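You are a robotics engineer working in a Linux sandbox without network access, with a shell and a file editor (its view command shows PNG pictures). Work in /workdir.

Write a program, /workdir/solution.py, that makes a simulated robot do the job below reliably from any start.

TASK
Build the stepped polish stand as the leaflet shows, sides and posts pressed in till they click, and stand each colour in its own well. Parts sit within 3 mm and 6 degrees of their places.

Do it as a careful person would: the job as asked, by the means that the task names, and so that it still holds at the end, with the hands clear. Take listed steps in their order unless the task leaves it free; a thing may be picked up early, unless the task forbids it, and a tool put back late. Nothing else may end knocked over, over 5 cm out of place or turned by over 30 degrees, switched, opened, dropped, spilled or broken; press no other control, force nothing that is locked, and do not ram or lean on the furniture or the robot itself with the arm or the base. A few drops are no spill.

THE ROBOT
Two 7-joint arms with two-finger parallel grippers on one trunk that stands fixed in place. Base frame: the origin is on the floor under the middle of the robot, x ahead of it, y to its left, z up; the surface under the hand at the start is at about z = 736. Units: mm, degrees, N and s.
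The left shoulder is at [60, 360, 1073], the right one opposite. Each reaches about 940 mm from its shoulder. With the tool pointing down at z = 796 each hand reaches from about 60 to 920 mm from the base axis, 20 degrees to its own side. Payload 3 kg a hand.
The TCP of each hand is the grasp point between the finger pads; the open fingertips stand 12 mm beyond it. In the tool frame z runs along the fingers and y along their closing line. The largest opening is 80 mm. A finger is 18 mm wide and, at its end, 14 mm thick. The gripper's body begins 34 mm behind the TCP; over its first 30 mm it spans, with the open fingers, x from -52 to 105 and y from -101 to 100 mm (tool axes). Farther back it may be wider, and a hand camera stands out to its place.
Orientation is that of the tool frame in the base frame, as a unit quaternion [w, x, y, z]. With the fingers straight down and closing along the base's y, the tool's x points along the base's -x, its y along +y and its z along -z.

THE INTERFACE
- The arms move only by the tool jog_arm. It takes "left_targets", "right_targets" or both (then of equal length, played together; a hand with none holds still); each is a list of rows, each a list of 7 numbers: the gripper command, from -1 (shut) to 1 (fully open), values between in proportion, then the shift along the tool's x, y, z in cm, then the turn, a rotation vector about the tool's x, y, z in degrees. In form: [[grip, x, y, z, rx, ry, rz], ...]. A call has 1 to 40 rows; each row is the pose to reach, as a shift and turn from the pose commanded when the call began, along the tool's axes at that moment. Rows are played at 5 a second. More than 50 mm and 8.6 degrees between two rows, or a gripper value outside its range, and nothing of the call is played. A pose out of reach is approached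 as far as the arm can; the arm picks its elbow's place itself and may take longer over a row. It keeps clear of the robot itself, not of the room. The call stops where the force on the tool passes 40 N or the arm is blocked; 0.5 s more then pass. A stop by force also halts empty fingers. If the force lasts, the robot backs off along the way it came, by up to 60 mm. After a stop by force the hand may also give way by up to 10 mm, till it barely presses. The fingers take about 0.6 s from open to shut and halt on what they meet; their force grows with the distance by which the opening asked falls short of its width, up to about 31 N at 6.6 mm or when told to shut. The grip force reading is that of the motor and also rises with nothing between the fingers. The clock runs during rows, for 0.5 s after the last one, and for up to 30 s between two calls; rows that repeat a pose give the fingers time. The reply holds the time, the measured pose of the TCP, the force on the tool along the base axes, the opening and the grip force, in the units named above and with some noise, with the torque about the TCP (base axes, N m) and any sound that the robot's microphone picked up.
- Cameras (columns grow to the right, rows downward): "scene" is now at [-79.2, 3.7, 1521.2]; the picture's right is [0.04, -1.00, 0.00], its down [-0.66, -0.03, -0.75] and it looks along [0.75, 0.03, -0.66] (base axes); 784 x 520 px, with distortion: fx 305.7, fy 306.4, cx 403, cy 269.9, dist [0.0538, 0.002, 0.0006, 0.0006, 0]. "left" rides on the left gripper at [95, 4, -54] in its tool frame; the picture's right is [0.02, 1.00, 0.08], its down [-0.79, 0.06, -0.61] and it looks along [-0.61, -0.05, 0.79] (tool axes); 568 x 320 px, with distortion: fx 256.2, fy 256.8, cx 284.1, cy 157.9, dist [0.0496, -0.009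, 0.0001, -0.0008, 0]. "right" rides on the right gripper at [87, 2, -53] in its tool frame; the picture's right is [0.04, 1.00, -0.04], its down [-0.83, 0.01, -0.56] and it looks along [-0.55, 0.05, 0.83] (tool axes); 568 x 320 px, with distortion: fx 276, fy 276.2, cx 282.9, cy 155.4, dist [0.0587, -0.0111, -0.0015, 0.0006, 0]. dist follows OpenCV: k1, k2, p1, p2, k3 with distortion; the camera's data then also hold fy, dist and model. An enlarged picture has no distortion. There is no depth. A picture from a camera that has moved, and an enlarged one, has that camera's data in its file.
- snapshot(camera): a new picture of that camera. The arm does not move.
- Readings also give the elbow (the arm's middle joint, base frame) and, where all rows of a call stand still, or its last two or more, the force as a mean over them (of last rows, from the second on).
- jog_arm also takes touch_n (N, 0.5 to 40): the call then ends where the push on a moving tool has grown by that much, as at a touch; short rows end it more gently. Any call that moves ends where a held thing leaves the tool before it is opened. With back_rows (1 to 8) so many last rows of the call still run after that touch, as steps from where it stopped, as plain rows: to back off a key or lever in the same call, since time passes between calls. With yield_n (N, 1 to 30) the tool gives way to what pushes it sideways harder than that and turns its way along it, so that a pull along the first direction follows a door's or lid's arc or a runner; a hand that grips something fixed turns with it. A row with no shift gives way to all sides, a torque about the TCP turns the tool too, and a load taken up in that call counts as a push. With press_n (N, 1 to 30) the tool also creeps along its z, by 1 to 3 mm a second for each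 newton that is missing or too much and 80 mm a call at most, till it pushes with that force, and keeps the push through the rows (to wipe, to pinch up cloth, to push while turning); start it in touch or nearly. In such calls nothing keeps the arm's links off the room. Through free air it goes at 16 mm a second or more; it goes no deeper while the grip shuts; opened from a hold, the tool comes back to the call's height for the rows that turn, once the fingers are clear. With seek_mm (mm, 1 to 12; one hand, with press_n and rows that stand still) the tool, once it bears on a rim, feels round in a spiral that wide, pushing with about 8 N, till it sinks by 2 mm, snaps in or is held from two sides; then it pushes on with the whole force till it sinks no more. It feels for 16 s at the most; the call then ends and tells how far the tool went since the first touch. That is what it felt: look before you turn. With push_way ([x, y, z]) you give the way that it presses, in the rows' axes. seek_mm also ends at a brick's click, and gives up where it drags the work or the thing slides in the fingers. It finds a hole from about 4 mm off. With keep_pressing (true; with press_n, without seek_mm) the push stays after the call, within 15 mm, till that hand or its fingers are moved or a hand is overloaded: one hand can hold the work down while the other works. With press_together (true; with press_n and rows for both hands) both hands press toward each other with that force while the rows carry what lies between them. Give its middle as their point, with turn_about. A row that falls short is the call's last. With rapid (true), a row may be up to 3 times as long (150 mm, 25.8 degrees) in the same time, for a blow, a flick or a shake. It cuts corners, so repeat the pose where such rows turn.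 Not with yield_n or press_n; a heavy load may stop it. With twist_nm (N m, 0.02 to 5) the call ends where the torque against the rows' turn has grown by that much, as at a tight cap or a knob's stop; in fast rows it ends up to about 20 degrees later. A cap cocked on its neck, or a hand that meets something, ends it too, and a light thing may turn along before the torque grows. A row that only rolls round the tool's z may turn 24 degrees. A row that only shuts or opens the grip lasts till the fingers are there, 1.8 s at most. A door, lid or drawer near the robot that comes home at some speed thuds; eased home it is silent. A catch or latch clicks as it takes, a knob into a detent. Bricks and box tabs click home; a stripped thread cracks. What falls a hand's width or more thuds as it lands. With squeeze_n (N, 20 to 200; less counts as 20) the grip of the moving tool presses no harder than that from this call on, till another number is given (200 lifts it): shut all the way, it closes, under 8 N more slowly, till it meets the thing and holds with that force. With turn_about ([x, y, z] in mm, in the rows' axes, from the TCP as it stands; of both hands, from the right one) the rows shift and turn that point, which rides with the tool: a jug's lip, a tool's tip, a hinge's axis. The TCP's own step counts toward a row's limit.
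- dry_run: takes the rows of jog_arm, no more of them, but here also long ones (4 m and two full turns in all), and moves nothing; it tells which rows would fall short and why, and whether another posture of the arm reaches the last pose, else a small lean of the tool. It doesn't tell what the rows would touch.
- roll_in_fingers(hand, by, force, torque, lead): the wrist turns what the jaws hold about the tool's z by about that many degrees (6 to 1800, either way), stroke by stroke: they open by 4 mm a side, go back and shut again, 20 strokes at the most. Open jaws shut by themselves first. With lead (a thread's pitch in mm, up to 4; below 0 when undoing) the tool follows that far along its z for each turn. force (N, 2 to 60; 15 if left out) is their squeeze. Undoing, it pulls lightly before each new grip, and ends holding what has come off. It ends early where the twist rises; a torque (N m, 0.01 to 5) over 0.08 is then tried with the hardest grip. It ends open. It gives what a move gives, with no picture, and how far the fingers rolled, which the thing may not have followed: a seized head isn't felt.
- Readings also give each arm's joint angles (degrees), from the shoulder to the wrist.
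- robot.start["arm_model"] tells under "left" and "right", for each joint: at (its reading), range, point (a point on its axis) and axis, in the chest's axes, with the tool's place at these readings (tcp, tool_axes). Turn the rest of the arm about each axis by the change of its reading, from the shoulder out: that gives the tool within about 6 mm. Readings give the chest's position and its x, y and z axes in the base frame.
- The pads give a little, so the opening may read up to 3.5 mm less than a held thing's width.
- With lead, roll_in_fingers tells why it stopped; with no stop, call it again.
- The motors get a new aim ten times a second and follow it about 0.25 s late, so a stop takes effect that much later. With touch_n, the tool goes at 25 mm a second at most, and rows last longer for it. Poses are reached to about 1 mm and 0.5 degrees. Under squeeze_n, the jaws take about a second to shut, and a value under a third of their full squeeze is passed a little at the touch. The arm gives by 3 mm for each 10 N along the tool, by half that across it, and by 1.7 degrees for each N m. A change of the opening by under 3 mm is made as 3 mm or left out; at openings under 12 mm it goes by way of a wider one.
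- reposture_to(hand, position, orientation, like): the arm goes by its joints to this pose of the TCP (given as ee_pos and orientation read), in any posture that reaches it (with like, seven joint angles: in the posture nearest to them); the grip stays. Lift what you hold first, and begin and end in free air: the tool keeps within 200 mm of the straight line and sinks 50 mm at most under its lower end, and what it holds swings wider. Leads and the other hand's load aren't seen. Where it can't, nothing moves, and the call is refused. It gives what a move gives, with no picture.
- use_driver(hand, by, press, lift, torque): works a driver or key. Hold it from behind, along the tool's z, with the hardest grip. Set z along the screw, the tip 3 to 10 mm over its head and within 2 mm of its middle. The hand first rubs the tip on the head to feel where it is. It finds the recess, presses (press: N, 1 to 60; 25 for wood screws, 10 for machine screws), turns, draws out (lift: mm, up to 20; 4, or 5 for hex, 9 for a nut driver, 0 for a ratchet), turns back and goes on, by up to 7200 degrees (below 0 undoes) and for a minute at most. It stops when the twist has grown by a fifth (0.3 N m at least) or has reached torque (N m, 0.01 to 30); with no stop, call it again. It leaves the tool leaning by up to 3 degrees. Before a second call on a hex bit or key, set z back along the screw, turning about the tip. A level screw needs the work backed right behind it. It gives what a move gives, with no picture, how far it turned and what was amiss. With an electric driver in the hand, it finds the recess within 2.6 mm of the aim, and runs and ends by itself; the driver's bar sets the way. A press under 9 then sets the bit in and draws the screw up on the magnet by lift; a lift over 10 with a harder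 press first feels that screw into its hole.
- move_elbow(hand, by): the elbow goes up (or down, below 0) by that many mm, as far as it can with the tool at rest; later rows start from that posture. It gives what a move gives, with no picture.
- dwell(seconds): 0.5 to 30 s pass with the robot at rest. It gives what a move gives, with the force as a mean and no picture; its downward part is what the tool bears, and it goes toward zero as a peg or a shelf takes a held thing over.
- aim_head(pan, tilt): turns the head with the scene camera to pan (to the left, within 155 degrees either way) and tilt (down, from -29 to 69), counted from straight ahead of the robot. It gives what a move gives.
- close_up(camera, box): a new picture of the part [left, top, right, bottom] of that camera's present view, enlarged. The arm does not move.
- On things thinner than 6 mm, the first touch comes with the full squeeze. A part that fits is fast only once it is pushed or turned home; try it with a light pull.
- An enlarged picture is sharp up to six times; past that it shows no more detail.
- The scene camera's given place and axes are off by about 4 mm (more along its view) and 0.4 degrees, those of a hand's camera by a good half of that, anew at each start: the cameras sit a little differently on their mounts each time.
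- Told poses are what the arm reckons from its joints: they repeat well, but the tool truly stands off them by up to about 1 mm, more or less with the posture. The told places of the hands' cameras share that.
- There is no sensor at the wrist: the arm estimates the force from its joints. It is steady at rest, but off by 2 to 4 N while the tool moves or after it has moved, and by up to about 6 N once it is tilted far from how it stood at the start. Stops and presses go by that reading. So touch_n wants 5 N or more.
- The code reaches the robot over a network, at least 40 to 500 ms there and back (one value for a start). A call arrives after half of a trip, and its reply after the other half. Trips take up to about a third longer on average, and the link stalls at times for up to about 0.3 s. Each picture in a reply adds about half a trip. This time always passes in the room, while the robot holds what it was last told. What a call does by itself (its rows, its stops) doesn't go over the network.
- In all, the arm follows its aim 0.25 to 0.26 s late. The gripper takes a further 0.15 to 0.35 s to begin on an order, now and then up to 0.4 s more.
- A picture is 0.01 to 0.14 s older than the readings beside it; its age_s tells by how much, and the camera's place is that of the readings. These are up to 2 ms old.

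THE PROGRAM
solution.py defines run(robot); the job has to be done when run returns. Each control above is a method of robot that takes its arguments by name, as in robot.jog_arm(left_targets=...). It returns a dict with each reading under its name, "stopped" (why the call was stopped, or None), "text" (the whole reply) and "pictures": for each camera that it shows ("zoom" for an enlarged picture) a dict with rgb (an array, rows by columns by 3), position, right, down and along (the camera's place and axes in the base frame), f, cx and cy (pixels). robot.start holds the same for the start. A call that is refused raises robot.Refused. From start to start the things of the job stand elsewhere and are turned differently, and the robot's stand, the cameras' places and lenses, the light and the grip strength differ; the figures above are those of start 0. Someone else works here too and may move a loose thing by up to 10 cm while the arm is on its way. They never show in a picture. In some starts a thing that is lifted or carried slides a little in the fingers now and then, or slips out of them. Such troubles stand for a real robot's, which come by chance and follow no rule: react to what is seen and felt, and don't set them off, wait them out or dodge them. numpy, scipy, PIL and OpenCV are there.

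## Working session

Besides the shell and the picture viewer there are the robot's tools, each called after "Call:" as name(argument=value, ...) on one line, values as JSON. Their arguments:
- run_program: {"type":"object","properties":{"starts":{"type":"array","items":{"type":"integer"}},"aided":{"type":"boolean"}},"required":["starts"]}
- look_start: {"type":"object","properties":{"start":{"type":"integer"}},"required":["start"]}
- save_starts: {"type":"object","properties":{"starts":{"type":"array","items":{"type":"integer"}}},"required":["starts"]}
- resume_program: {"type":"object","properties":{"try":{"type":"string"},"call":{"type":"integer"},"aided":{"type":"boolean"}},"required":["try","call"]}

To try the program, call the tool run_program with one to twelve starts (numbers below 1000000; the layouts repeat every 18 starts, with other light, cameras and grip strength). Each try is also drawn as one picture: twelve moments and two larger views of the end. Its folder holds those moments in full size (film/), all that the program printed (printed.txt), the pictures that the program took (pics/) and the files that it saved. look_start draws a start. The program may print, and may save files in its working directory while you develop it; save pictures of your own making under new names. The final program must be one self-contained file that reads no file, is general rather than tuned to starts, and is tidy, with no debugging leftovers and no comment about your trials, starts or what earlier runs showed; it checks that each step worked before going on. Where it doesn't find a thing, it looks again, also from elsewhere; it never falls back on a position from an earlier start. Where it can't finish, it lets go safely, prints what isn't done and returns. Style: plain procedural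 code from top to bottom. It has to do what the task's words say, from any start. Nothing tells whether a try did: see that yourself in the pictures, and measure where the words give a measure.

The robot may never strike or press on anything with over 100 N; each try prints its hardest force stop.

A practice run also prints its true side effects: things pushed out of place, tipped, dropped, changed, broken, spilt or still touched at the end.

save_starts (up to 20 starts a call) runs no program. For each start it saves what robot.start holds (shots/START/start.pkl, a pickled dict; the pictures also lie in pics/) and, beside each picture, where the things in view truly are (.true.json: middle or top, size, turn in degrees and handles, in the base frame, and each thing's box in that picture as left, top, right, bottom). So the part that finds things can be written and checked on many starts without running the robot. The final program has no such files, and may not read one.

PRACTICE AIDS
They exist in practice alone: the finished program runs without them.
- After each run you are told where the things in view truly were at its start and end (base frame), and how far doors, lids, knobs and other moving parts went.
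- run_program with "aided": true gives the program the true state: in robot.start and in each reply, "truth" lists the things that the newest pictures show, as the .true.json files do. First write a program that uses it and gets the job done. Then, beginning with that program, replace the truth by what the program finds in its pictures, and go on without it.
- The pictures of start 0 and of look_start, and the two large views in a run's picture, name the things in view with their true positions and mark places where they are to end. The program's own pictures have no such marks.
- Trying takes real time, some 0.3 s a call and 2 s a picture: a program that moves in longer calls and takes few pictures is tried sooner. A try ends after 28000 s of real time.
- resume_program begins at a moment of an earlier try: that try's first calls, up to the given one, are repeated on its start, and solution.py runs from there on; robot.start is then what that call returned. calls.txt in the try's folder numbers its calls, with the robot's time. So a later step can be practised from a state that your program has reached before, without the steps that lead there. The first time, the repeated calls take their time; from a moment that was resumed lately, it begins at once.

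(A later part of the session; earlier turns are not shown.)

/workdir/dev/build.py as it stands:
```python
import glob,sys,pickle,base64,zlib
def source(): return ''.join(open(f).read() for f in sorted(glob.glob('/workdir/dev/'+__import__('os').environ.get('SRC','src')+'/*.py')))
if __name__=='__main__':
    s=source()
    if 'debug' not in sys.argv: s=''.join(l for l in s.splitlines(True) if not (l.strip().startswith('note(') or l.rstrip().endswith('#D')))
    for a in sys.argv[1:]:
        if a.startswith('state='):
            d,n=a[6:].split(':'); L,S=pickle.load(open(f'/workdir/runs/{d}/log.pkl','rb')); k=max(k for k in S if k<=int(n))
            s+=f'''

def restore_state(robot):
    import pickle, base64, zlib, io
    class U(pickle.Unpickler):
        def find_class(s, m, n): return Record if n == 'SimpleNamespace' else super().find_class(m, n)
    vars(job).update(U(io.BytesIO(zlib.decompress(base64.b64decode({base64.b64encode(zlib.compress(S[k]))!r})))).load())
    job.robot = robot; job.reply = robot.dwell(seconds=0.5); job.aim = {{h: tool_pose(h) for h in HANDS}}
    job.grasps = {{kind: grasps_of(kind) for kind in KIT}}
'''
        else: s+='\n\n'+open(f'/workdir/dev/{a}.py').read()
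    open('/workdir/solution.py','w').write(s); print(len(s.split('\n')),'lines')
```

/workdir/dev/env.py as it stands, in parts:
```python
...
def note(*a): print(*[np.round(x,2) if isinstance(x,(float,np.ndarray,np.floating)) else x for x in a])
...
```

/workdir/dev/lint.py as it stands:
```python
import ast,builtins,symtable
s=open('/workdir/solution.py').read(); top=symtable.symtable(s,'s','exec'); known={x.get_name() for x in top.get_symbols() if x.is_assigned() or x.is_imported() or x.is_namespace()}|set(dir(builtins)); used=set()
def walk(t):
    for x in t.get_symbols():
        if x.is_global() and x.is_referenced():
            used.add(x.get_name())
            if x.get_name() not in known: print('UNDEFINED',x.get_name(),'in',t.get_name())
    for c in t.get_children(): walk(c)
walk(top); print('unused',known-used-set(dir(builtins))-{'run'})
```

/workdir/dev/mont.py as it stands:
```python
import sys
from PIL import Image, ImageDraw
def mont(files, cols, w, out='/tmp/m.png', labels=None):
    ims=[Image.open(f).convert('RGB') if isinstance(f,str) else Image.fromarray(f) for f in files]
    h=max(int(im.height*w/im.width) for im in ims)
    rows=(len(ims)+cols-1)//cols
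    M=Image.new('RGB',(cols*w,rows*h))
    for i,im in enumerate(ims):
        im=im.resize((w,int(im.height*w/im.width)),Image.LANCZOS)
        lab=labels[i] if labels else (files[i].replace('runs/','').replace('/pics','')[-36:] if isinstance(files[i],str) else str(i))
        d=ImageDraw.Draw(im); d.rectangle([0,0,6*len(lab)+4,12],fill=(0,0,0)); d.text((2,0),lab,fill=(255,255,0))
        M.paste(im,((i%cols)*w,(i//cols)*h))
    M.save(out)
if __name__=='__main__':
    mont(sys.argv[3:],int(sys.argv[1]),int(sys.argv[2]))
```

```bash
cd /workdir/runs; for r in 028 033 034 036; do echo == $r; grep -h "^Setback" ${r}_*/printed.txt | cut -c1-60 | sort | uniq -c; done; grep -B8 "LOST" 033_*/printed.txt 028_*/printed.txt | grep -E "PLAN|LOST|gap" | cut -c1-170; diff -r ../dev/src_033 ../dev/src_036 2>/dev/null | head -120; ls -d ../dev/src*
```

```text
== 028
     10 Setback: it found no way there; nothing moved
      1 Setback: stopped in row 1 (right hand): the force on the too
      4 Setback: the base was not found
      1 Setback: the ledge does not lie as expected
      9 Setback: the left arm fell short
      1 Setback: the left post does not look seated
      1 Setback: the side is not in the fingers
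== 033
      1 Setback: no way was found to fetch the right post
      1 Setback: stopped in row 3 (right hand): the force on the too
      1 Setback: stopped in row 8 (left hand): the force on the tool
      1 Setback: the bottle does not lie as expected
      1 Setback: the bottle is not in the fingers
      1 Setback: the bottom ledge does not look seated
      2 Setback: the ledge does not lie as expected
      1 Setback: the ledge is not in the fingers
      1 Setback: the side is not in the fingers
      1 Setback: the sign does not lie as expected
== 034
      1 Setback: a bottle is no longer where it was
      1 Setback: the bottle is not in the fingers
      4 Setback: the ledge does not lie as expected
      3 Setback: the ledge is not in the fingers
     18 Setback: the left arm fell short
      1 Setback: the left post does not look seated
      8 Setback: the post does not lie as expected
      1 Setback: the side is not in the fingers
== 036
     20 Setback: no way was found to fetch the right post
      1 Setback: stopped in row 10 (left hand): the force on the too
      1 Setback: stopped in row 9 (left hand): the force on the tool
      3 Setback: the bottle is not in the fingers
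      9 Setback: the ledge is not in the fingers
      1 Setback: the post is not in the fingers
      1 Setback: the side is not in the fingers
      1 Setback: the sign does not lie as expected
033_start203/printed.txt-[30 107s] PLAN left side right cost 4.77 at [ 0.    0.   50.77] tilt 15.0 w 8.79 None
033_start203/printed.txt-[35 122s] gap 8.8 8.79 slack [ 0.02 -0.    0.44 -0.   -0.05  0.  ] [0.7, 0.7, -0.9]
033_start203/printed.txt:[37 133s] LOST 0.0 8.79
033_start206/printed.txt-[253 463s] PLAN top ledge left cost 5.02 at [ 0.   94.92 16.48] tilt 40.0 w 40.94 None
033_start206/printed.txt-[258 474s] gap 40.3 40.94 slack [ 0.03  0.   -0.61  0.    0.13  0.  ] [-4.6, -0.3, 1.5]
033_start206/printed.txt:[260 478s] LOST 7.0 40.94
033_start209/printed.txt-[449 752s] PLAN bottle 1 of the middle ledge left cost 1.96 at [ 0.   0.  61.8] tilt -20.0 w 16.73 None
033_start209/printed.txt-[457 765s] gap 16.8 16.73 slack [ 0.09  0.   -0.08  0.    0.15 -0.  ] [0.5, 0.2, 0.8]
033_start209/printed.txt:[459 768s] LOST 0.0 16.73
028_start114/printed.txt-[54 145s] PLAN left side right cost 3.31 at [ 0.    0.   50.16] tilt 10.0 w 8.68 None
028_start114/printed.txt-[60 163s] gap 8.2 8.68 slack [ 0.17 -0.   -0.34  0.    0.1  -0.  ] [-0.9, -1.1, 0.3]
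028_start114/printed.txt:[62 174s] LOST 0.0 8.68
diff -r ../dev/src_033/a_shapes.py ../dev/src_036/a_shapes.py
95c95
< POST_TOP, FORK_FLOOR = 184, 167.5
---
> POST_TOP, FORK_FLOOR = 185, 167.5
179,180c179,181
<                   ((half, top, s * X), (4.7, top, Z), (2.9, top - 2, -s * X))]
<         edges.append(line((-2.9, s * half, floor), (2.9, s * half, floor), Z, s * Y))
---
>                   ((half, top, s * X), (4.2, top, Z), (2.9, top - 2, -s * X))]
>         edges += [line((a, s * half, z), (b, s * half, z), Z, s * Y) for a, b, z in
>                   ((-7.3, -4.7, top), (-2.9, 2.9, floor), (4.7, 7.3, top))]
diff -r ../dev/src_033/b_vision.py ../dev/src_036/b_vision.py
551c551,555
<     guesses = [*upright_guesses(kind, views), *(fallen_guesses(kind, views) if fallen else ())]
---
>     guesses = sorted(upright_guesses(kind, views), key=lambda guess: -support([guess], views))
>     for guess in guesses[:4 * missing(kind)] if kind == 'post' else ():
>         if support([guess], views) < 0.7:  # one of its long edges is easily taken for another
>             refit([guess], views)
>     guesses += fallen_guesses(kind, views) if fallen else ()
diff -r ../dev/src_033/c_motion.py ../dev/src_036/c_motion.py
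301c301,303
<     return drawn_in(hand, drawn_in(hand, shift(point - aimed_at) @ T), 15)
---
>     T = drawn_in(hand, drawn_in(hand, shift(point - aimed_at) @ T), 15)
>     cramped = max(0, 370 - (T[:3, 3] - SHOULDER[hand]) @ outward)
>     return shift(cramped * outward) @ T
diff -r ../dev/src_033/e_plan.py ../dev/src_036/e_plan.py
5c5
< DEPTH = {'side': 12, 'post': 12, 'sign': 16.5, 'ledge': 12, 'bottle': 10}  # from rim to seat
---
> DEPTH = {'side': 12, 'post': 12, 'sign': 17.5, 'ledge': 12, 'bottle': 10}  # from rim to seat
127a128,132
> def failures_near(tool):
>     """How often a grasp at or near that pose has failed since a place was last filled."""
>     return sum(np.exp(-abs((tool - tried) / (2, 2, 2, 40)).max()) for tried in job.tried)
> 
> 
137c142
<             if room > 1:
---
>             if room > 1 and not (taking and failures_near(tool) > 2):
139,140c144
<                 cost += taking and sum(6 * np.exp(-abs((tool - tried) / (2, 2, 2, 40)).max())
<                                        for tried in job.tried)
---
>                 cost += 6 * taking * failures_near(tool)
301c305
<             if effort < 4 and all(room > 20 for room in rooms):
---
>             if effort < 7 and all(room > 20 for room in rooms):
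419a424
>     job.tried = []
diff -r ../dev/src_033/f_work.py ../dev/src_036/f_work.py
176c176,177
<             return
---
>             if kind in CLICKS or (job.held.part.T - target)[2, 3] < 2.8:
>                 return
314c315
<     for allowed in (1.2, 1.6, 2, 2.4):
---
>     for allowed in (1.5, 1.8, 2.1, 2.4):
../dev/src
../dev/src_020
../dev/src_022
../dev/src_025
../dev/src_026
../dev/src_027
../dev/src_028
../dev/src_033
../dev/src_034
../dev/src_036
```

```bash
cd /workdir/dev; cat > seq.py <<'E'
import sys,glob
for d in sorted(sum([glob.glob('/workdir/runs/'+a) for a in sys.argv[1:]],[])):
    L=[l.split() for l in open(d+'/calls.txt')]
    code={'jog_arm':'.','snapshot':'S','close_up':'c','dry_run':'d','reposture_to':'R','aim_head':'H'}
    s=''.join(code.get(l[3],'?') for l in L)
    import re
    print(d.split('/')[-1],len(L),L[-1][1])
    for m in re.finditer('ccc',s): print('   ',m.start()+1,L[m.start()][1],s[max(0,m.start()-45):m.start()],'ccc')
E
python3 seq.py 036_start416 036_start419 036_start425 036_start428 036_start431
```

```text
036_start416 598 1098.0
    16 48.0 ..Scc.S.S..S.S. ccc
    174 356.5 ..Sc.............S.d.S.....Sc..............S. ccc
    190 383.0 .S.d.S.....Sc..............S.cccd.S.......... ccc
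    262 524.3 ........Sd.S.....Sc............Sd.S.......... ccc
    596 1097.5 ........Sc..........Sd.S........Sc.........S. ccc
036_start419 723 1279.5
    16 47.4 ..Scc.S.S..S.S. ccc
    191 361.9 ................S.d.S........Sc............S. ccc
    207 386.8 S.d.S........Sc............S.cccd.S.......... ccc
    281 530.7 .......Sd.S........Sc..........Sd.S.......... ccc
    358 680.5 ......Sd.S......Sc............Sd.S..........R ccc
    437 864.8 .S..........Sc..SS........Rd.Sc.............. ccc
    721 1279.2 .Sc...........Sd.S........Sc...............S. ccc
036_start425 795 1506.9
    16 49.0 ..Scc.S.S..S.S. ccc
    279 547.1 Sc...............Sd.S........Sc............S. ccc
    296 575.6 Sd.S........Sc............S.cccd.S........... ccc
    323 648.8 .cccd.S...........ccc.S.S..S.S.d.S........... ccc
    576 1090.5 .....S.d.S........Sc...........Sd.S.......... ccc
    648 1268.4 S.Sdd.S.......Sc..SS........d.Sc............. ccc
    793 1506.3 .Sd.S.....Sc.........Sd.S.....Sc...........S. ccc
036_start428 658 1222.9
    16 49.9 ..Scc.S.S..S.S. ccc
    249 495.6 c................Sd.S........Sc............S. ccc
    292 565.9 S.cccd.S........Sc............Sd.S..........R ccc
    656 1222.2 ...Sc............Sd.S........Sc............S. ccc
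036_start431 625 1126.0
    16 48.4 ..Scc.S.S..S.S. ccc
    227 449.2 Sc..............Sd.S.......Sc..............S. ccc
    267 513.7 ...S.cccd.S......Sc............Sd.S.......... ccc
    623 1125.4 .......Sc...........Sd.S.......Sc..........S. ccc
```

```bash
cd /workdir/runs; p(){ d=$1; shift; for n in "$@"; do ls $d/pics/*.png | awk -F/ -v n=$n '{split($3,a,"_"); k++; if(0)print}' ; done; }; cat > /workdir/dev/pics_at.py <<'E'
import sys,glob
from mont import mont
import numpy as np
from PIL import Image
def files(run):
    d='/workdir/runs/'+run
    L=[l.split() for l in open(d+'/calls.txt')]
    calls=[int(l[0]) for l in L if l[3] in('snapshot','close_up')]
    F=sorted([f for f in glob.glob(d+'/pics/*.png') if '/000_' not in f],key=lambda f:int(f.split('/')[-1].split('_')[0]))
    return list(zip(calls,F))
if __name__=='__main__':
    out=[]
    for a in sys.argv[1:]:
        run,n=a.split(':'); P=files(run); i=[c for c,f in P].index(int(n))
        out+=[P[i-1][1],P[i+1][1],P[i+2][1]]
    mont([np.array(Image.open(f).convert('RGB')) for f in out],6,330)
E
cd ../dev; python3 pics_at.py 036_start416:190 036_start416:262 036_start419:207 036_start419:281 036_start425:296 036_start425:323 036_start428:292 036_start431:267
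```

```text
(no output)
```

View /tmp/m.png

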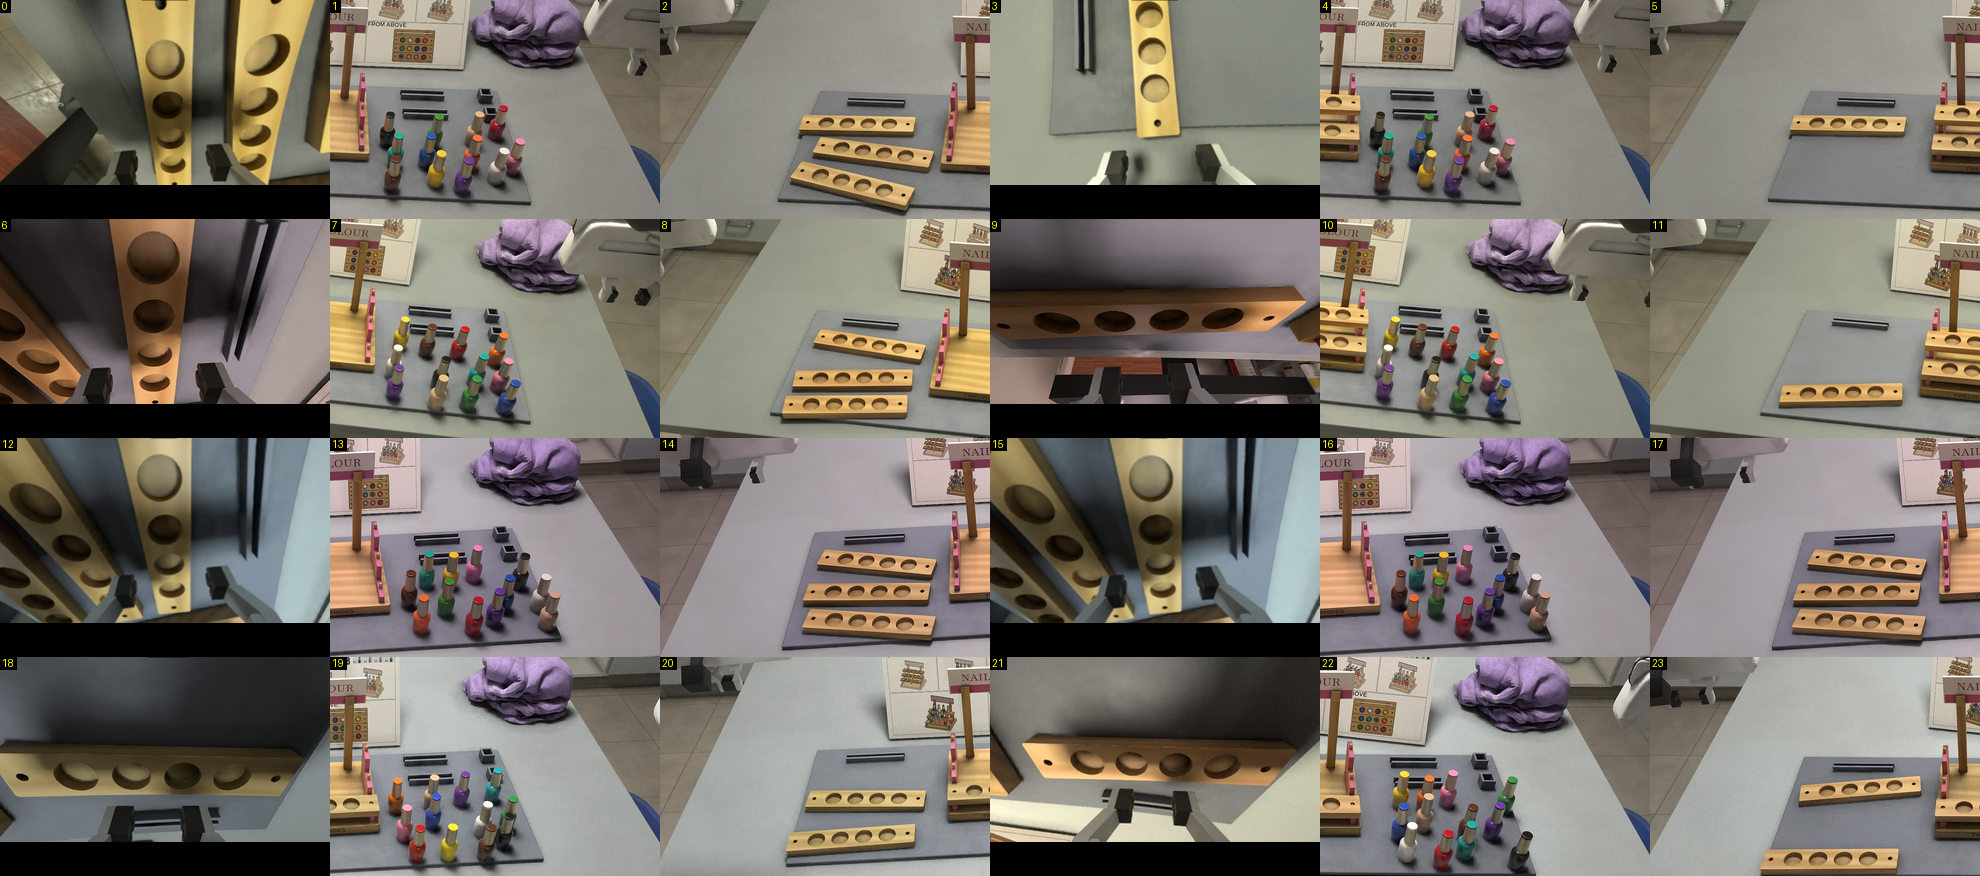

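```bash
cd /workdir/dev && python3 build.py && python3 lint.py; grep -c "note(" ../solution.py; awk 'length>100' ../solution.py; wc -l ../solution.py; md5sum ../solution.py; rm -rf src_038; cp -r src src_038
```

```text
2218 lines
unused set()
0
2217 ../solution.py
6e60e7f93066e3a04778a63d938d7f54  ../solution.py
```

Call:
run_program(starts=[422,523,525,529,530,532,534,538,522,527,531,535])

```text
start 422: the program ran to its end; ended at 888 s after 539 calls; force stops 0; side effects: none; picture: runs/038_start422/film.png
truly, at the start (base frame, mm): header sign middle [586.0, 645.0, 768.0], turned 121.0 degrees; bottle ledge middle [417.0, 528.0, 749.0], turned -59.0 degrees; green tester bottle middle [708.0, 253.0, 778.0], turned 165.0 degrees; beige tester bottle middle [772.0, 149.0, 778.0], turned -25.0 degrees; pink tester bottle middle [786.0, 96.0, 778.0], turned 164.0 degrees; red tester bottle middle [658.0, 163.0, 778.0], turned 25.0 degrees; bottle ledge middle [473.0, 571.0, 749.0], turned 118.0 degrees; blue tester bottle middle [699.0, 45.0, 778.0], turned -51.0 degrees; teal tester bottle middle [602.0, 184.0, 778.0], turned -100.0 degrees; black tester bottle middle [662.0, 96.0, 778.0], turned -167.0 degrees; orange tester bottle middle [741.0, 39.0, 778.0], turned 62.0 degrees; bottle ledge middle [523.0, 620.0, 749.0], turned 127.0 degrees; purple tester bottle middle [623.0, 121.0, 778.0], turned 136.0 degrees; white tester bottle middle [702.0, 108.0, 778.0], turned 176.0 degrees; brown tester bottle middle [639.0, 210.0, 778.0], turned 153.0 degrees; yellow tester bottle middle [745.0, 193.0, 778.0], turned 162.0 degrees
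truly, at the end (base frame, mm): header sign middle [700.0, 421.0, 931.0], turned 121.0 degrees; bottle ledge middle [667.0, 400.0, 837.0], turned -59.0 degrees; green tester bottle middle [563.0, 405.0, 813.0], turned 120.0 degrees; beige tester bottle middle [583.0, 372.0, 813.0], turned 53.0 degrees; pink tester bottle middle [603.0, 337.0, 813.0], turned -153.0 degrees; red tester bottle middle [623.0, 306.0, 813.0], turned 132.0 degrees; bottle ledge middle [593.0, 355.0, 781.0], turned 121.0 degrees; blue tester bottle middle [600.0, 429.0, 841.0], turned -13.0 degrees; teal tester bottle middle [620.0, 396.0, 841.0], turned -83.0 degrees; black tester bottle middle [641.0, 362.0, 841.0], turned -162.0 degrees; orange tester bottle middle [660.0, 329.0, 841.0], turned 107.0 degrees; bottle ledge middle [630.0, 379.0, 809.0], turned 121.0 degrees; purple tester bottle middle [637.0, 451.0, 869.0], turned -10.0 degrees; white tester bottle middle [657.0, 417.0, 869.0], turned -53.0 degrees; brown tester bottle middle [677.0, 383.0, 869.0], turned -54.0 degrees; yellow tester bottle middle [697.0, 351.0, 869.0], turned 117.0 degrees

start 523: the program ran to its end; ended at 1015 s after 582 calls; force stops 0; side effects: none; picture: runs/038_start523/film.png
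truly, at the start (base frame, mm): header sign middle [869.0, 101.0, 779.0], turned 78.0 degrees; bottle ledge middle [652.0, 158.0, 760.0], turned 88.0 degrees; green tester bottle middle [625.0, -265.0, 790.0], turned -153.0 degrees; beige tester bottle middle [625.0, -418.0, 790.0], turned 72.0 degrees; pink tester bottle middle [643.0, -311.0, 790.0], turned -8.0 degrees; red tester bottle middle [614.0, -488.0, 790.0], turned 142.0 degrees; bottle ledge middle [722.0, 119.0, 760.0], turned 77.0 degrees; blue tester bottle middle [593.0, -387.0, 790.0], turned 17.0 degrees; teal tester bottle middle [537.0, -387.0, 790.0], turned -123.0 degrees; black tester bottle middle [550.0, -482.0, 790.0], turned -150.0 degrees; orange tester bottle middle [537.0, -347.0, 790.0], turned -27.0 degrees; bottle ledge middle [791.0, 123.0, 760.0], turned 73.0 degrees; purple tester bottle middle [633.0, -360.0, 790.0], turned 11.0 degrees; white tester bottle middle [596.0, -319.0, 790.0], turned -103.0 degrees; brown tester bottle middle [563.0, -257.0, 790.0], turned 176.0 degrees; yellow tester bottle middle [528.0, -443.0, 790.0], turned 26.0 degrees
truly, at the end (base frame, mm): header sign middle [791.0, -151.0, 949.0], turned 77.0 degrees; bottle ledge middle [663.0, -122.0, 793.0], turned 78.0 degrees; green tester bottle middle [676.0, -63.0, 827.0], turned 116.0 degrees; beige tester bottle middle [668.0, -101.0, 827.0], turned 113.0 degrees; pink tester bottle middle [659.0, -142.0, 827.0], turned -46.0 degrees; red tester bottle middle [651.0, -181.0, 827.0], turned 112.0 degrees; bottle ledge middle [708.0, -132.0, 822.0], turned 77.0 degrees; blue tester bottle middle [722.0, -73.0, 856.0], turned -172.0 degrees; teal tester bottle middle [712.0, -112.0, 856.0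], turned 162.0 degrees; black tester bottle middle [703.0, -152.0, 856.0], turned 165.0 degrees; orange tester bottle middle [695.0, -191.0, 856.0], turned -88.0 degrees; bottle ledge middle [753.0, -142.0, 851.0], turned 77.0 degrees; purple tester bottle middle [767.0, -82.0, 885.0], turned -156.0 degrees; white tester bottle middle [758.0, -122.0, 885.0], turned 117.0 degrees; brown tester bottle middle [749.0, -162.0, 885.0], turned -171.0 degrees; yellow tester bottle middle [739.0, -201.0, 885.0], turned -51.0 degrees

start 525: the program ran to its end; ended at 977 s after 533 calls; force stops 0; side effects: none; picture: runs/038_start525/film.png
truly, at the start (base frame, mm): header sign middle [814.0, 322.0, 780.0], turned 93.0 degrees; bottle ledge middle [576.0, 316.0, 760.0], turned 94.0 degrees; white tester bottle middle [707.0, -314.0, 791.0], turned -57.0 degrees; beige tester bottle middle [708.0, -114.0, 791.0], turned -177.0 degrees; pink tester bottle middle [593.0, -327.0, 791.0], turned -27.0 degrees; red tester bottle middle [599.0, -213.0, 791.0], turned 81.0 degrees; bottle ledge middle [646.0, 308.0, 760.0], turned 96.0 degrees; black tester bottle middle [589.0, -277.0, 791.0], turned -72.0 degrees; blue tester bottle middle [582.0, -118.0, 791.0], turned -139.0 degrees; teal tester bottle middle [659.0, -172.0, 791.0], turned -171.0 degrees; orange tester bottle middle [733.0, -261.0, 791.0], turned -164.0 degrees; bottle ledge middle [744.0, 293.0, 760.0], turned 77.0 degrees; purple tester bottle middle [704.0, -211.0, 791.0], turned -113.0 degrees; yellow tester bottle middle [675.0, -273.0, 791.0], turned 51.0 degrees; brown tester bottle middle [660.0, -335.0, 791.0], turned -4.0 degrees; green tester bottle middle [669.0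, -131.0, 791.0], turned 178.0 degrees
truly, at the end (base frame, mm): header sign middle [809.0, 52.0, 955.0], turned 94.0 degrees; bottle ledge middle [721.0, 46.0, 824.0], turned 94.0 degrees; white tester bottle middle [670.0, 106.0, 829.0], turned -109.0 degrees; beige tester bottle middle [673.0, 64.0, 829.0], turned 131.0 degrees; pink tester bottle middle [676.0, 23.0, 829.0], turned -79.0 degrees; red tester bottle middle [677.0, -19.0, 829.0], turned 35.0 degrees; bottle ledge middle [768.0, 49.0, 854.0], turned -86.0 degrees; black tester bottle middle [716.0, 109.0, 859.0], turned 163.0 degrees; blue tester bottle middle [720.0, 67.0, 859.0], turned -114.0 degrees; teal tester bottle middle [723.0, 25.0, 859.0], turned -144.0 degrees; orange tester bottle middle [725.0, -17.0, 859.0], turned 149.0 degrees; bottle ledge middle [674.0, 43.0, 794.0], turned 93.0 degrees; purple tester bottle middle [764.0, 112.0, 889.0], turned 109.0 degrees; yellow tester bottle middle [767.0, 70.0, 889.0], turned -33.0 degrees; brown tester bottle middle [769.0, 28.0, 889.0], turned -78.0 degrees; green tester bottle middle [772.0, -14.0, 889.0], turned -131.0 degrees

start 529: the program ran to its end; ended at 1243 s after 634 calls; force stops 0; side effects: none; picture: runs/038_start529/film.png
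truly, at the start (base frame, mm): header sign middle [745.0, 444.0, 775.0], turned 102.0 degrees; bottle ledge middle [534.0, 386.0, 756.0], turned 107.0 degrees; purple tester bottle middle [678.0, 16.0, 786.0], turned -62.0 degrees; beige tester bottle middle [760.0, -124.0, 786.0], turned 55.0 degrees; pink tester bottle middle [763.0, -188.0, 786.0], turned -13.0 degrees; red tester bottle middle [620.0, -122.0, 786.0], turned -148.0 degrees; bottle ledge middle [600.0, 425.0, 756.0], turned -75.0 degrees; black tester bottle middle [724.0, 4.0, 786.0], turned 105.0 degrees; orange tester bottle middle [673.0, -72.0, 786.0], turned -101.0 degrees; blue tester bottle middle [702.0, -113.0, 786.0], turned 172.0 degrees; green tester bottle middle [628.0, -57.0, 786.0], turned 178.0 degrees; bottle ledge middle [681.0, 404.0, 756.0], turned 107.0 degrees; white tester bottle middle [603.0, -14.0, 786.0], turned -102.0 degrees; yellow tester bottle middle [685.0, -181.0, 786.0], turned -2.0 degrees; brown tester bottle middle [650.0, -221.0, 786.0], turned 12.0 degrees; teal tester bottle middle [716.0, -40.0, 786.0], turned 163.0 degrees
truly, at the end (base frame, mm): header sign middle [781.0, 186.0, 944.0], turned 103.0 degrees; bottle ledge middle [743.0, 177.0, 847.0], turned 102.0 degrees; purple tester bottle middle [641.0, 218.0, 823.0], turned -149.0 degrees; beige tester bottle middle [649.0, 178.0, 823.0], turned 114.0 degrees; pink tester bottle middle [659.0, 139.0, 823.0], turned -42.0 degrees; red tester bottle middle [667.0, 99.0, 823.0], turned -178.0 degrees; bottle ledge middle [654.0, 158.0, 789.0], turned -77.0 degrees; black tester bottle middle [686.0, 226.0, 852.0], turned 106.0 degrees; orange tester bottle middle [694.0, 187.0, 852.0],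 turned -37.0 degrees; blue tester bottle middle [703.0, 147.0, 852.0], turned 126.0 degrees; green tester bottle middle [712.0, 108.0, 852.0], turned 47.0 degrees; bottle ledge middle [698.0, 167.0, 818.0], turned 103.0 degrees; white tester bottle middle [730.0, 236.0, 880.0], turned -10.0 degrees; yellow tester bottle middle [739.0, 198.0, 880.0], turned -108.0 degrees; brown tester bottle middle [747.0, 158.0, 880.0], turned -62.0 degrees; teal tester bottle middle [756.0, 118.0, 880.0], turned -169.0 degrees
Setback: the ledge is not in the fingers

start 530: the program ran to its end; ended at 545 s after 207 calls; force stops 0; side effects: polish post is still touched; polish side does not stay where it was left; picture: runs/038_start530/film.png
truly, at the start (base frame, mm): header sign middle [585.0, 645.0, 768.0], turned 121.0 degrees; bottle ledge middle [417.0, 528.0, 749.0], turned -59.0 degrees; green tester bottle middle [708.0, 253.0, 778.0], turned 165.0 degrees; beige tester bottle middle [772.0, 149.0, 778.0], turned -25.0 degrees; pink tester bottle middle [786.0, 96.0, 778.0], turned 164.0 degrees; red tester bottle middle [658.0, 163.0, 778.0], turned 25.0 degrees; bottle ledge middle [473.0, 571.0, 749.0], turned 118.0 degrees; blue tester bottle middle [699.0, 45.0, 778.0], turned -51.0 degrees; teal tester bottle middle [602.0, 184.0, 778.0], turned -100.0 degrees; black tester bottle middle [662.0, 96.0, 778.0], turned -167.0 degrees; orange tester bottle middle [741.0, 39.0, 778.0], turned 62.0 degrees; bottle ledge middle [523.0, 620.0, 749.0], turned 127.0 degrees; purple tester bottle middle [623.0, 121.0, 778.0], turned 136.0 degrees; white tester bottle middle [702.0, 108.0, 778.0], turned 176.0 degrees; brown tester bottle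 middle [639.0, 210.0, 778.0], turned 153.0 degrees; yellow tester bottle middle [745.0, 193.0, 778.0], turned 162.0 degrees
truly, at the end (base frame, mm): header sign middle [586.0, 645.0, 768.0], turned 121.0 degrees; bottle ledge middle [417.0, 528.0, 749.0], turned -59.0 degrees; green tester bottle middle [708.0, 253.0, 778.0], turned 165.0 degrees; beige tester bottle middle [772.0, 149.0, 778.0], turned -25.0 degrees; pink tester bottle middle [786.0, 96.0, 778.0], turned 164.0 degrees; red tester bottle middle [658.0, 163.0, 778.0], turned 25.0 degrees; bottle ledge middle [473.0, 571.0, 749.0], turned 118.0 degrees; blue tester bottle middle [699.0, 45.0, 778.0], turned -51.0 degrees; teal tester bottle middle [602.0, 184.0, 778.0], turned -100.0 degrees; black tester bottle middle [662.0, 96.0, 778.0], turned -167.0 degrees; orange tester bottle middle [741.0, 39.0, 778.0], turned 62.0 degrees; bottle ledge middle [523.0, 620.0, 749.0], turned 127.0 degrees; purple tester bottle middle [623.0, 121.0, 778.0], turned 136.0 degrees; white tester bottle middle [702.0, 108.0, 778.0], turned 176.0 degrees; brown tester bottle middle [639.0, 210.0, 778.0], turned 153.0 degrees; yellow tester bottle middle [745.0, 193.0, 778.0], turned 162.0 degrees
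Setback: the post is not in the fingers
Setback: no way was found to fetch the right post
Setback: the post does not lie as expected
Setback: no way was found to fetch the right post
Setback: there is no clear way for the left hand
Setback: there is no clear way for the left hand
Setback: there is no clear way for the left hand
Setback: there is no clear way for the left hand
Setback: there is no clear way for the left hand
Setback: there is no clear way for the left hand
Setback: there is no clear way for the left hand
Setback: there is no clear way for the left hand
Setback: there is no clear way for the left hand
Setback: there is no clear way for the left hand
Setback: there is no clear way for the left hand
Setback: there is no clear way for the left hand
Setback: there is no clear way for the left hand
While letting go: there is no clear way for the left hand
While letting go: there is no clear way for the left hand
While letting go: there is no clear way for the left hand
Not done: the right post
Not done: the sign
Not done: the bottom ledge
Not done: the middle ledge
Not done: the top ledge
Not done: the bottle 1 of the top ledge
Not done: the bottle 2 of the top ledge
Not done: the bottle 3 of the top ledge
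Not done: the bottle 4 of the top ledge
Not done: the bottle 1 of the middle ledge
Not done: the bottle 2 of the middle ledge
Not done: the bottle 3 of the middle ledge
Not done: the bottle 4 of the middle ledge
Not done: the bottle 1 of the bottom ledge
Not done: the bottle 2 of the bottom ledge
Not done: the bottle 3 of the bottom ledge
Not done: the bottle 4 of the bottom ledge

start 532: the program ran to its end; ended at 1149 s after 713 calls; force stops 0; side effects: none; picture: runs/038_start532/film.png
truly, at the start (base frame, mm): header sign middle [782.0, 460.0, 775.0], turned 103.0 degrees; bottle ledge middle [547.0, 429.0, 755.0], turned 96.0 degrees; blue tester bottle middle [760.0, -47.0, 785.0], turned -80.0 degrees; beige tester bottle middle [763.0, -164.0, 785.0], turned -88.0 degrees; pink tester bottle middle [676.0, -195.0, 785.0], turned 111.0 degrees; red tester bottle middle [646.0, -77.0, 785.0], turned 75.0 degrees; bottle ledge middle [630.0, 443.0, 755.0], turned 106.0 degrees; black tester bottle middle [775.0, -99.0, 785.0], turned 87.0 degrees; white tester bottle middle [643.0, 6.0, 785.0], turned -115.0 degrees; orange tester bottle middle [725.0, -145.0, 785.0], turned -97.0 degrees; teal tester bottle middle [677.0, -131.0, 785.0], turned -148.0 degrees; bottle ledge middle [702.0, 458.0, 755.0], turned 110.0 degrees; yellow tester bottle middle [813.0, -152.0, 785.0], turned 31.0 degrees; purple tester bottle middle [710.0, -63.0, 785.0], turned 115.0 degrees; brown tester bottle middle [782.0, 26.0, 785.0], turned -19.0 degrees; green tester bottle middle [723.0, 19.0, 785.0], turned -173.0 degrees
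truly, at the end (base frame, mm): header sign middle [823.0, 195.0, 948.0], turned 103.0 degrees; bottle ledge middle [783.0, 187.0, 848.0], turned -76.0 degrees; blue tester bottle middle [678.0, 226.0, 823.0], turned -32.0 degrees; beige tester bottle middle [688.0, 185.0, 823.0], turned -118.0 degrees; pink tester bottle middle [698.0, 145.0, 823.0], turned 63.0 degrees; red tester bottle middle [707.0, 105.0, 823.0], turned 45.0 degrees; bottle ledge middle [738.0, 175.0, 818.0], turned 103.0 degrees; black tester bottle middle [724.0, 236.0, 853.0], turned 144.0 degrees; white tester bottle middle [733.0, 195.0, 853.0], turned -69.0 degrees; orange tester bottle middle [742.0, 155.0, 853.0], turned 172.0 degrees; teal tester bottle middle [752.0, 115.0, 853.0], turned 150.0 degrees; bottle ledge middle [692.0, 165.0, 789.0], turned 103.0 degrees; yellow tester bottle middle [768.0, 247.0, 883.0], turned 107.0 degrees; purple tester bottle middle [779.0, 207.0, 883.0], turned 148.0 degrees; brown tester bottle middle [788.0, 167.0, 883.0], turned -28.0 degrees; green tester bottle middle [798.0, 127.0, 883.0], turned 127.0 degrees

start 534: the program ran to its end; ended at 1325 s after 714 calls; force stops 0; side effects: none; picture: runs/038_start534/film.png
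truly, at the start (base frame, mm): header sign middle [833.0, 170.0, 779.0], turned 77.0 degrees; bottle ledge middle [645.0, 208.0, 761.0], turned 75.0 degrees; purple tester bottle middle [617.0, -416.0, 790.0], turned 49.0 degrees; beige tester bottle middle [658.0, -427.0, 790.0], turned 2.0 degrees; pink tester bottle middle [657.0, -362.0, 790.0], turned -139.0 degrees; red tester bottle middle [591.0, -215.0, 790.0], turned 15.0 degrees; bottle ledge middle [725.0, 178.0, 761.0], turned 77.0 degrees; black tester bottle middle [651.0, -206.0, 790.0], turned -112.0 degrees; orange tester bottle middle [573.0, -339.0, 790.0], turned -162.0 degrees; blue tester bottle middle [582.0, -271.0, 790.0], turned 11.0 degrees; green tester bottle middle [705.0, -235.0, 790.0], turned 55.0 degrees; bottle ledge middle [798.0, 186.0, 761.0], turned 75.0 degrees; white tester bottle middle [636.0, -286.0, 790.0], turned 146.0 degrees; yellow tester bottle middle [541.0, -395.0, 790.0], turned 95.0 degrees; brown tester bottle middle [630.0, -330.0, 790.0], turned 53.0 degrees; teal tester bottle middle [678.0, -280.0, 790.0], turned -57.0 degrees
truly, at the end (base frame, mm): header sign middle [804.0, -84.0, 944.0], turned 82.0 degrees; bottle ledge middle [679.0, -66.0, 793.0], turned 82.0 degrees; purple tester bottle middle [687.0, -8.0, 826.0], turned -174.0 degrees; beige tester bottle middle [682.0, -47.0, 826.0], turned -77.0 degrees; pink tester bottle middle [677.0, -86.0, 826.0], turned -117.0 degrees; red tester bottle middle [671.0, -124.0, 826.0], turned -44.0 degrees; bottle ledge middle [722.0, -72.0, 821.0], turned 82.0 degrees; black tester bottle middle [731.0, -14.0, 854.0], turned 160.0 degrees; orange tester bottle middle [725.0, -52.0, 854.0], turned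 112.0 degrees; blue tester bottle middle [720.0, -91.0, 854.0], turned -76.0 degrees; green tester bottle middle [714.0, -131.0, 854.0], turned -3.0 degrees; bottle ledge middle [766.0, -79.0, 849.0], turned 82.0 degrees; white tester bottle middle [774.0, -21.0, 882.0], turned -17.0 degrees; yellow tester bottle middle [768.0, -60.0, 882.0], turned 22.0 degrees; brown tester bottle middle [763.0, -98.0, 882.0], turned -111.0 degrees; teal tester bottle middle [758.0, -138.0, 882.0], turned -171.0 degrees
Setback: the bottle is not in the fingers
Setback: no way was found to fetch the bottle 1 of the bottom ledge

start 538: the program ran to its end; ended at 1000 s after 618 calls; force stops 0; side effects: none; picture: runs/038_start538/film.png
truly, at the start (base frame, mm): header sign middle [857.0, 264.0, 774.0], turned 88.0 degrees; bottle ledge middle [648.0, 258.0, 754.0], turned 92.0 degrees; purple tester bottle middle [710.0, -213.0, 785.0], turned -14.0 degrees; beige tester bottle middle [649.0, -176.0, 785.0], turned -159.0 degrees; pink tester bottle middle [722.0, -309.0, 785.0], turned 114.0 degrees; red tester bottle middle [732.0, -147.0, 785.0], turned -161.0 degrees; bottle ledge middle [719.0, 259.0, 754.0], turned 89.0 degrees; black tester bottle middle [600.0, -202.0, 785.0], turned 74.0 degrees; orange tester bottle middle [588.0, -272.0, 785.0], turned -51.0 degrees; blue tester bottle middle [715.0, -368.0, 785.0], turned 129.0 degrees; green tester bottle middle [603.0, -363.0, 785.0], turned -7.0 degrees; bottle ledge middle [780.0, 267.0, 754.0], turned 88.0 degrees; white tester bottle middle [592.0, -148.0, 785.0], turned -91.0 degrees; yellow tester bottle middle [641.0, -339.0, 785.0], turned 173.0 degrees; brown tester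 bottle middle [650.0, -233.0, 785.0], turned 25.0 degrees; teal tester bottle middle [643.0, -295.0, 785.0], turned 140.0 degrees
truly, at the end (base frame, mm): header sign middle [826.0, 0.0, 946.0], turned 88.0 degrees; bottle ledge middle [693.0, 5.0, 788.0], turned 88.0 degrees; purple tester bottle middle [694.0, 67.0, 822.0], turned -149.0 degrees; beige tester bottle middle [693.0, 26.0, 822.0], turned 127.0 degrees; pink tester bottle middle [693.0, -16.0, 822.0], turned 117.0 degrees; red tester bottle middle [691.0, -57.0, 822.0], turned -176.0 degrees; bottle ledge middle [785.0, 1.0, 847.0], turned 88.0 degrees; black tester bottle middle [742.0, 65.0, 852.0], turned 106.0 degrees; orange tester bottle middle [740.0, 24.0, 852.0], turned 177.0 degrees; blue tester bottle middle [738.0, -18.0, 852.0], turned 54.0 degrees; green tester bottle middle [737.0, -58.0, 852.0], turned -42.0 degrees; bottle ledge middle [739.0, 3.0, 817.0], turned 88.0 degrees; white tester bottle middle [788.0, 64.0, 881.0], turned 2.0 degrees; yellow tester bottle middle [787.0, 22.0, 881.0], turned 67.0 degrees; brown tester bottle middle [785.0, -19.0, 881.0], turned -123.0 degrees; teal tester bottle middle [783.0, -60.0, 881.0], turned 55.0 degrees
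Setback: stopped in row 8 (left hand): the force on the tool changed by as much as was asked; the commanded pose now lies on the row's line, as far along as the tool got

start 522: the program ran to its end; ended at 981 s after 599 calls; force stops 0; side effects: none; picture: runs/038_start522/film.png
truly, at the start (base frame, mm): header sign middle [829.0, 291.0, 768.0], turned 92.0 degrees; bottle ledge middle [613.0, 293.0, 750.0], turned 83.0 degrees; black tester bottle middle [692.0, -127.0, 779.0], turned 102.0 degrees; beige tester bottle middle [729.0, -305.0, 779.0], turned -9.0 degrees; pink tester bottle middle [607.0, -124.0, 779.0], turned -77.0 degrees; red tester bottle middle [729.0, -114.0, 779.0], turned 50.0 degrees; bottle ledge middle [692.0, 281.0, 750.0], turned 90.0 degrees; teal tester bottle middle [671.0, -259.0, 779.0], turned -120.0 degrees; yellow tester bottle middle [676.0, -311.0, 779.0], turned -32.0 degrees; blue tester bottle middle [638.0, -289.0, 779.0], turned 62.0 degrees; purple tester bottle middle [733.0, -254.0, 779.0], turned 60.0 degrees; bottle ledge middle [768.0, 280.0, 750.0], turned 97.0 degrees; green tester bottle middle [723.0, -176.0, 779.0], turned 109.0 degrees; white tester bottle middle [634.0, -240.0, 779.0], turned -39.0 degrees; brown tester bottle middle [676.0, -172.0, 779.0], turned -115.0 degrees; orange tester bottle middle [638.0, -194.0, 779.0], turned 77.0 degrees
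truly, at the end (base frame, mm): header sign middle [819.0, 39.0, 931.0], turned 93.0 degrees; bottle ledge middle [738.0, 35.0, 809.0], turned 93.0 degrees; black tester bottle middle [693.0, 92.0, 814.0], turned 56.0 degrees; beige tester bottle middle [694.0, 52.0, 814.0], turned -9.0 degrees; pink tester bottle middle [696.0, 14.0, 814.0], turned -62.0 degrees; red tester bottle middle [697.0, -25.0, 814.0], turned 37.0 degrees; bottle ledge middle [782.0, 37.0, 837.0], turned 93.0 degrees; teal tester bottle middle [736.0, 94.0, 842.0], turned 177.0 degrees; yellow tester bottle middle [738.0, 55.0, 842.0], turned -121.0 degrees; blue tester bottle middle [740.0, 16.0, 842.0], turned 17.0 degrees; purple tester bottle middle [741.0, -23.0, 842.0], turned 136.0 degrees; bottle ledge middle [694.0, 33.0, 781.0], turned 93.0 degrees; green tester bottle middle [780.0, 95.0, 870.0], turned -26.0 degrees; white tester bottle middle [782.0, 56.0, 870.0], turned -7.0 degrees; brown tester bottle middle [784.0, 17.0, 870.0], turned 114.0 degrees; orange tester bottle middle [785.0, -22.0, 870.0], turned 107.0 degrees
Setback: the ledge does not lie as expected

start 527: the program ran to its end; ended at 1184 s after 702 calls; force stops 0; side effects: none; picture: runs/038_start527/film.png
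truly, at the start (base frame, mm): header sign middle [799.0, 323.0, 774.0], turned 86.0 degrees; bottle ledge middle [579.0, 306.0, 754.0], turned 101.0 degrees; green tester bottle middle [595.0, -230.0, 785.0], turned -64.0 degrees; beige tester bottle middle [587.0, -173.0, 785.0], turned 88.0 degrees; pink tester bottle middle [649.0, -289.0, 785.0], turned -100.0 degrees; red tester bottle middle [722.0, -218.0, 785.0], turned 62.0 degrees; bottle ledge middle [647.0, 311.0, 754.0], turned 101.0 degrees; blue tester bottle middle [597.0, -294.0, 785.0], turned 74.0 degrees; teal tester bottle middle [654.0, -247.0, 785.0], turned -134.0 degrees; black tester bottle middle [634.0, -180.0, 785.0], turned -149.0 degrees; orange tester bottle middle [717.0, -288.0, 785.0], turned 23.0 degrees; bottle ledge middle [745.0, 307.0, 754.0], turned 87.0 degrees; purple tester bottle middle [598.0, -97.0, 785.0], turned -5.0 degrees; white tester bottle middle [648.0, -95.0, 785.0], turned -6.0 degrees; brown tester bottle middle [718.0, -158.0, 785.0], turned -102.0 degrees; yellow tester bottle middle [730.0, -107.0, 785.0], turned 66.0 degrees
truly, at the end (base frame, mm): header sign middle [807.0, 59.0, 945.0], turned 93.0 degrees; bottle ledge middle [721.0, 55.0, 817.0], turned -87.0 degrees; green tester bottle middle [673.0, 114.0, 822.0], turned -155.0 degrees; beige tester bottle middle [676.0, 73.0, 822.0], turned 21.0 degrees; pink tester bottle middle [677.0, 32.0, 822.0], turned -128.0 degrees; red tester bottle middle [679.0, -9.0, 822.0], turned 47.0 degrees; bottle ledge middle [767.0, 57.0, 847.0], turned -87.0 degrees; blue tester bottle middle [719.0, 117.0, 851.0], turned -3.0 degrees; teal tester bottle middle [721.0, 76.0, 851.0], turned 179.0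 degrees; black tester bottle middle [723.0, 35.0, 851.0], turned -100.0 degrees; orange tester bottle middle [725.0, -6.0, 851.0], turned -51.0 degrees; bottle ledge middle [676.0, 53.0, 788.0], turned 93.0 degrees; purple tester bottle middle [765.0, 118.0, 881.0], turned 70.0 degrees; white tester bottle middle [767.0, 77.0, 881.0], turned 10.0 degrees; brown tester bottle middle [769.0, 37.0, 881.0], turned 154.0 degrees; yellow tester bottle middle [770.0, -4.0, 881.0], turned 19.0 degrees
Setback: the ledge is not in the fingers

start 531: the program ran to its end; ended at 958 s after 577 calls; force stops 0; side effects: none; picture: runs/038_start531/film.png
truly, at the start (base frame, mm): header sign middle [853.0, 164.0, 780.0], turned 83.0 degrees; bottle ledge middle [621.0, 203.0, 761.0], turned 82.0 degrees; black tester bottle middle [599.0, -441.0, 791.0], turned -31.0 degrees; beige tester bottle middle [621.0, -376.0, 791.0], turned -20.0 degrees; pink tester bottle middle [581.0, -282.0, 791.0], turned 78.0 degrees; red tester bottle middle [647.0, -442.0, 791.0], turned -87.0 degrees; bottle ledge middle [688.0, 177.0, 761.0], turned 73.0 degrees; teal tester bottle middle [556.0, -225.0, 791.0], turned -125.0 degrees; yellow tester bottle middle [693.0, -233.0, 791.0], turned 66.0 degrees; blue tester bottle middle [633.0, -295.0, 791.0], turned -99.0 degrees; purple tester bottle middle [621.0, -251.0, 791.0], turned -129.0 degrees; bottle ledge middle [792.0, 175.0, 761.0], turned 85.0 degrees; green tester bottle middle [673.0, -277.0, 791.0], turned 76.0 degrees; white tester bottle middle [660.0, -358.0, 791.0], turned -125.0 degrees; brown tester bottle middle [567.0, -406.0, 791.0], turned -175.0 degrees; orange tester bottle middle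 [566.0, -343.0, 791.0], turned 109.0 degrees
truly, at the end (base frame, mm): header sign middle [801.0, -89.0, 948.0], turned 83.0 degrees; bottle ledge middle [673.0, -74.0, 794.0], turned 83.0 degrees; black tester bottle middle [681.0, -14.0, 828.0], turned -94.0 degrees; beige tester bottle middle [677.0, -54.0, 828.0], turned 6.0 degrees; pink tester bottle middle [672.0, -94.0, 828.0], turned 3.0 degrees; red tester bottle middle [667.0, -133.0, 828.0], turned -114.0 degrees; bottle ledge middle [717.0, -80.0, 823.0], turned 83.0 degrees; teal tester bottle middle [725.0, -20.0, 856.0], turned -80.0 degrees; yellow tester bottle middle [720.0, -60.0, 856.0], turned -25.0 degrees; blue tester bottle middle [716.0, -100.0, 856.0], turned 143.0 degrees; purple tester bottle middle [711.0, -139.0, 856.0], turned 141.0 degrees; bottle ledge middle [762.0, -85.0, 852.0], turned 83.0 degrees; green tester bottle middle [770.0, -25.0, 885.0], turned -45.0 degrees; white tester bottle middle [766.0, -65.0, 885.0], turned 109.0 degrees; brown tester bottle middle [761.0, -105.0, 885.0], turned 98.0 degrees; orange tester bottle middle [756.0, -145.0, 885.0], turned 49.0 degrees

start 535: the program ran to its end; ended at 1103 s after 691 calls; force stops 0; side effects: none; picture: runs/038_start535/film.png
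truly, at the start (base frame, mm): header sign middle [850.0, 135.0, 774.0], turned 86.0 degrees; bottle ledge middle [649.0, 149.0, 755.0], turned 77.0 degrees; black tester bottle middle [673.0, -321.0, 785.0], turned 125.0 degrees; beige tester bottle middle [644.0, -392.0, 785.0], turned 28.0 degrees; pink tester bottle middle [613.0, -244.0, 785.0], turned 109.0 degrees; red tester bottle middle [567.0, -239.0, 785.0], turned 58.0 degrees; bottle ledge middle [715.0, 142.0, 755.0], turned 81.0 degrees; white tester bottle middle [660.0, -258.0, 785.0], turned 69.0 degrees; orange tester bottle middle [597.0, -374.0, 785.0], turned 81.0 degrees; blue tester bottle middle [559.0, -330.0, 785.0], turned -126.0 degrees; teal tester bottle middle [522.0, -386.0, 785.0], turned -35.0 degrees; bottle ledge middle [778.0, 132.0, 755.0], turned 77.0 degrees; green tester bottle middle [586.0, -435.0, 785.0], turned -123.0 degrees; purple tester bottle middle [513.0, -426.0, 785.0], turned 89.0 degrees; brown tester bottle middle [620.0, -313.0, 785.0], turned 25.0 degrees; yellow tester bottle middle [647.0, -474.0, 785.0], turned 123.0 degrees
truly, at the end (base frame, mm): header sign middle [800.0, -126.0, 943.0], turned 79.0 degrees; bottle ledge middle [671.0, -102.0, 788.0], turned 79.0 degrees; black tester bottle middle [683.0, -42.0, 822.0], turned 2.0 degrees; beige tester bottle middle [676.0, -82.0, 822.0], turned 57.0 degrees; pink tester bottle middle [668.0, -122.0, 822.0], turned -57.0 degrees; red tester bottle middle [660.0, -161.0, 822.0], turned -63.0 degrees; bottle ledge middle [760.0, -119.0, 846.0], turned 79.0 degrees; white tester bottle middle [727.0, -51.0, 851.0], turned -6.0 degrees; orange tester bottle middle [720.0, -91.0, 851.0], turned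 -57.0 degrees; blue tester bottle middle [712.0, -132.0, 851.0], turned 143.0 degrees; teal tester bottle middle [704.0, -171.0, 851.0], turned -123.0 degrees; bottle ledge middle [716.0, -111.0, 817.0], turned 79.0 degrees; green tester bottle middle [773.0, -60.0, 880.0], turned 114.0 degrees; purple tester bottle middle [764.0, -99.0, 880.0], turned 14.0 degrees; brown tester bottle middle [757.0, -139.0, 880.0], turned -110.0 degrees; yellow tester bottle middle [749.0, -179.0, 880.0], turned 61.0 degrees
Setback: a ledge is no longer where it was
```

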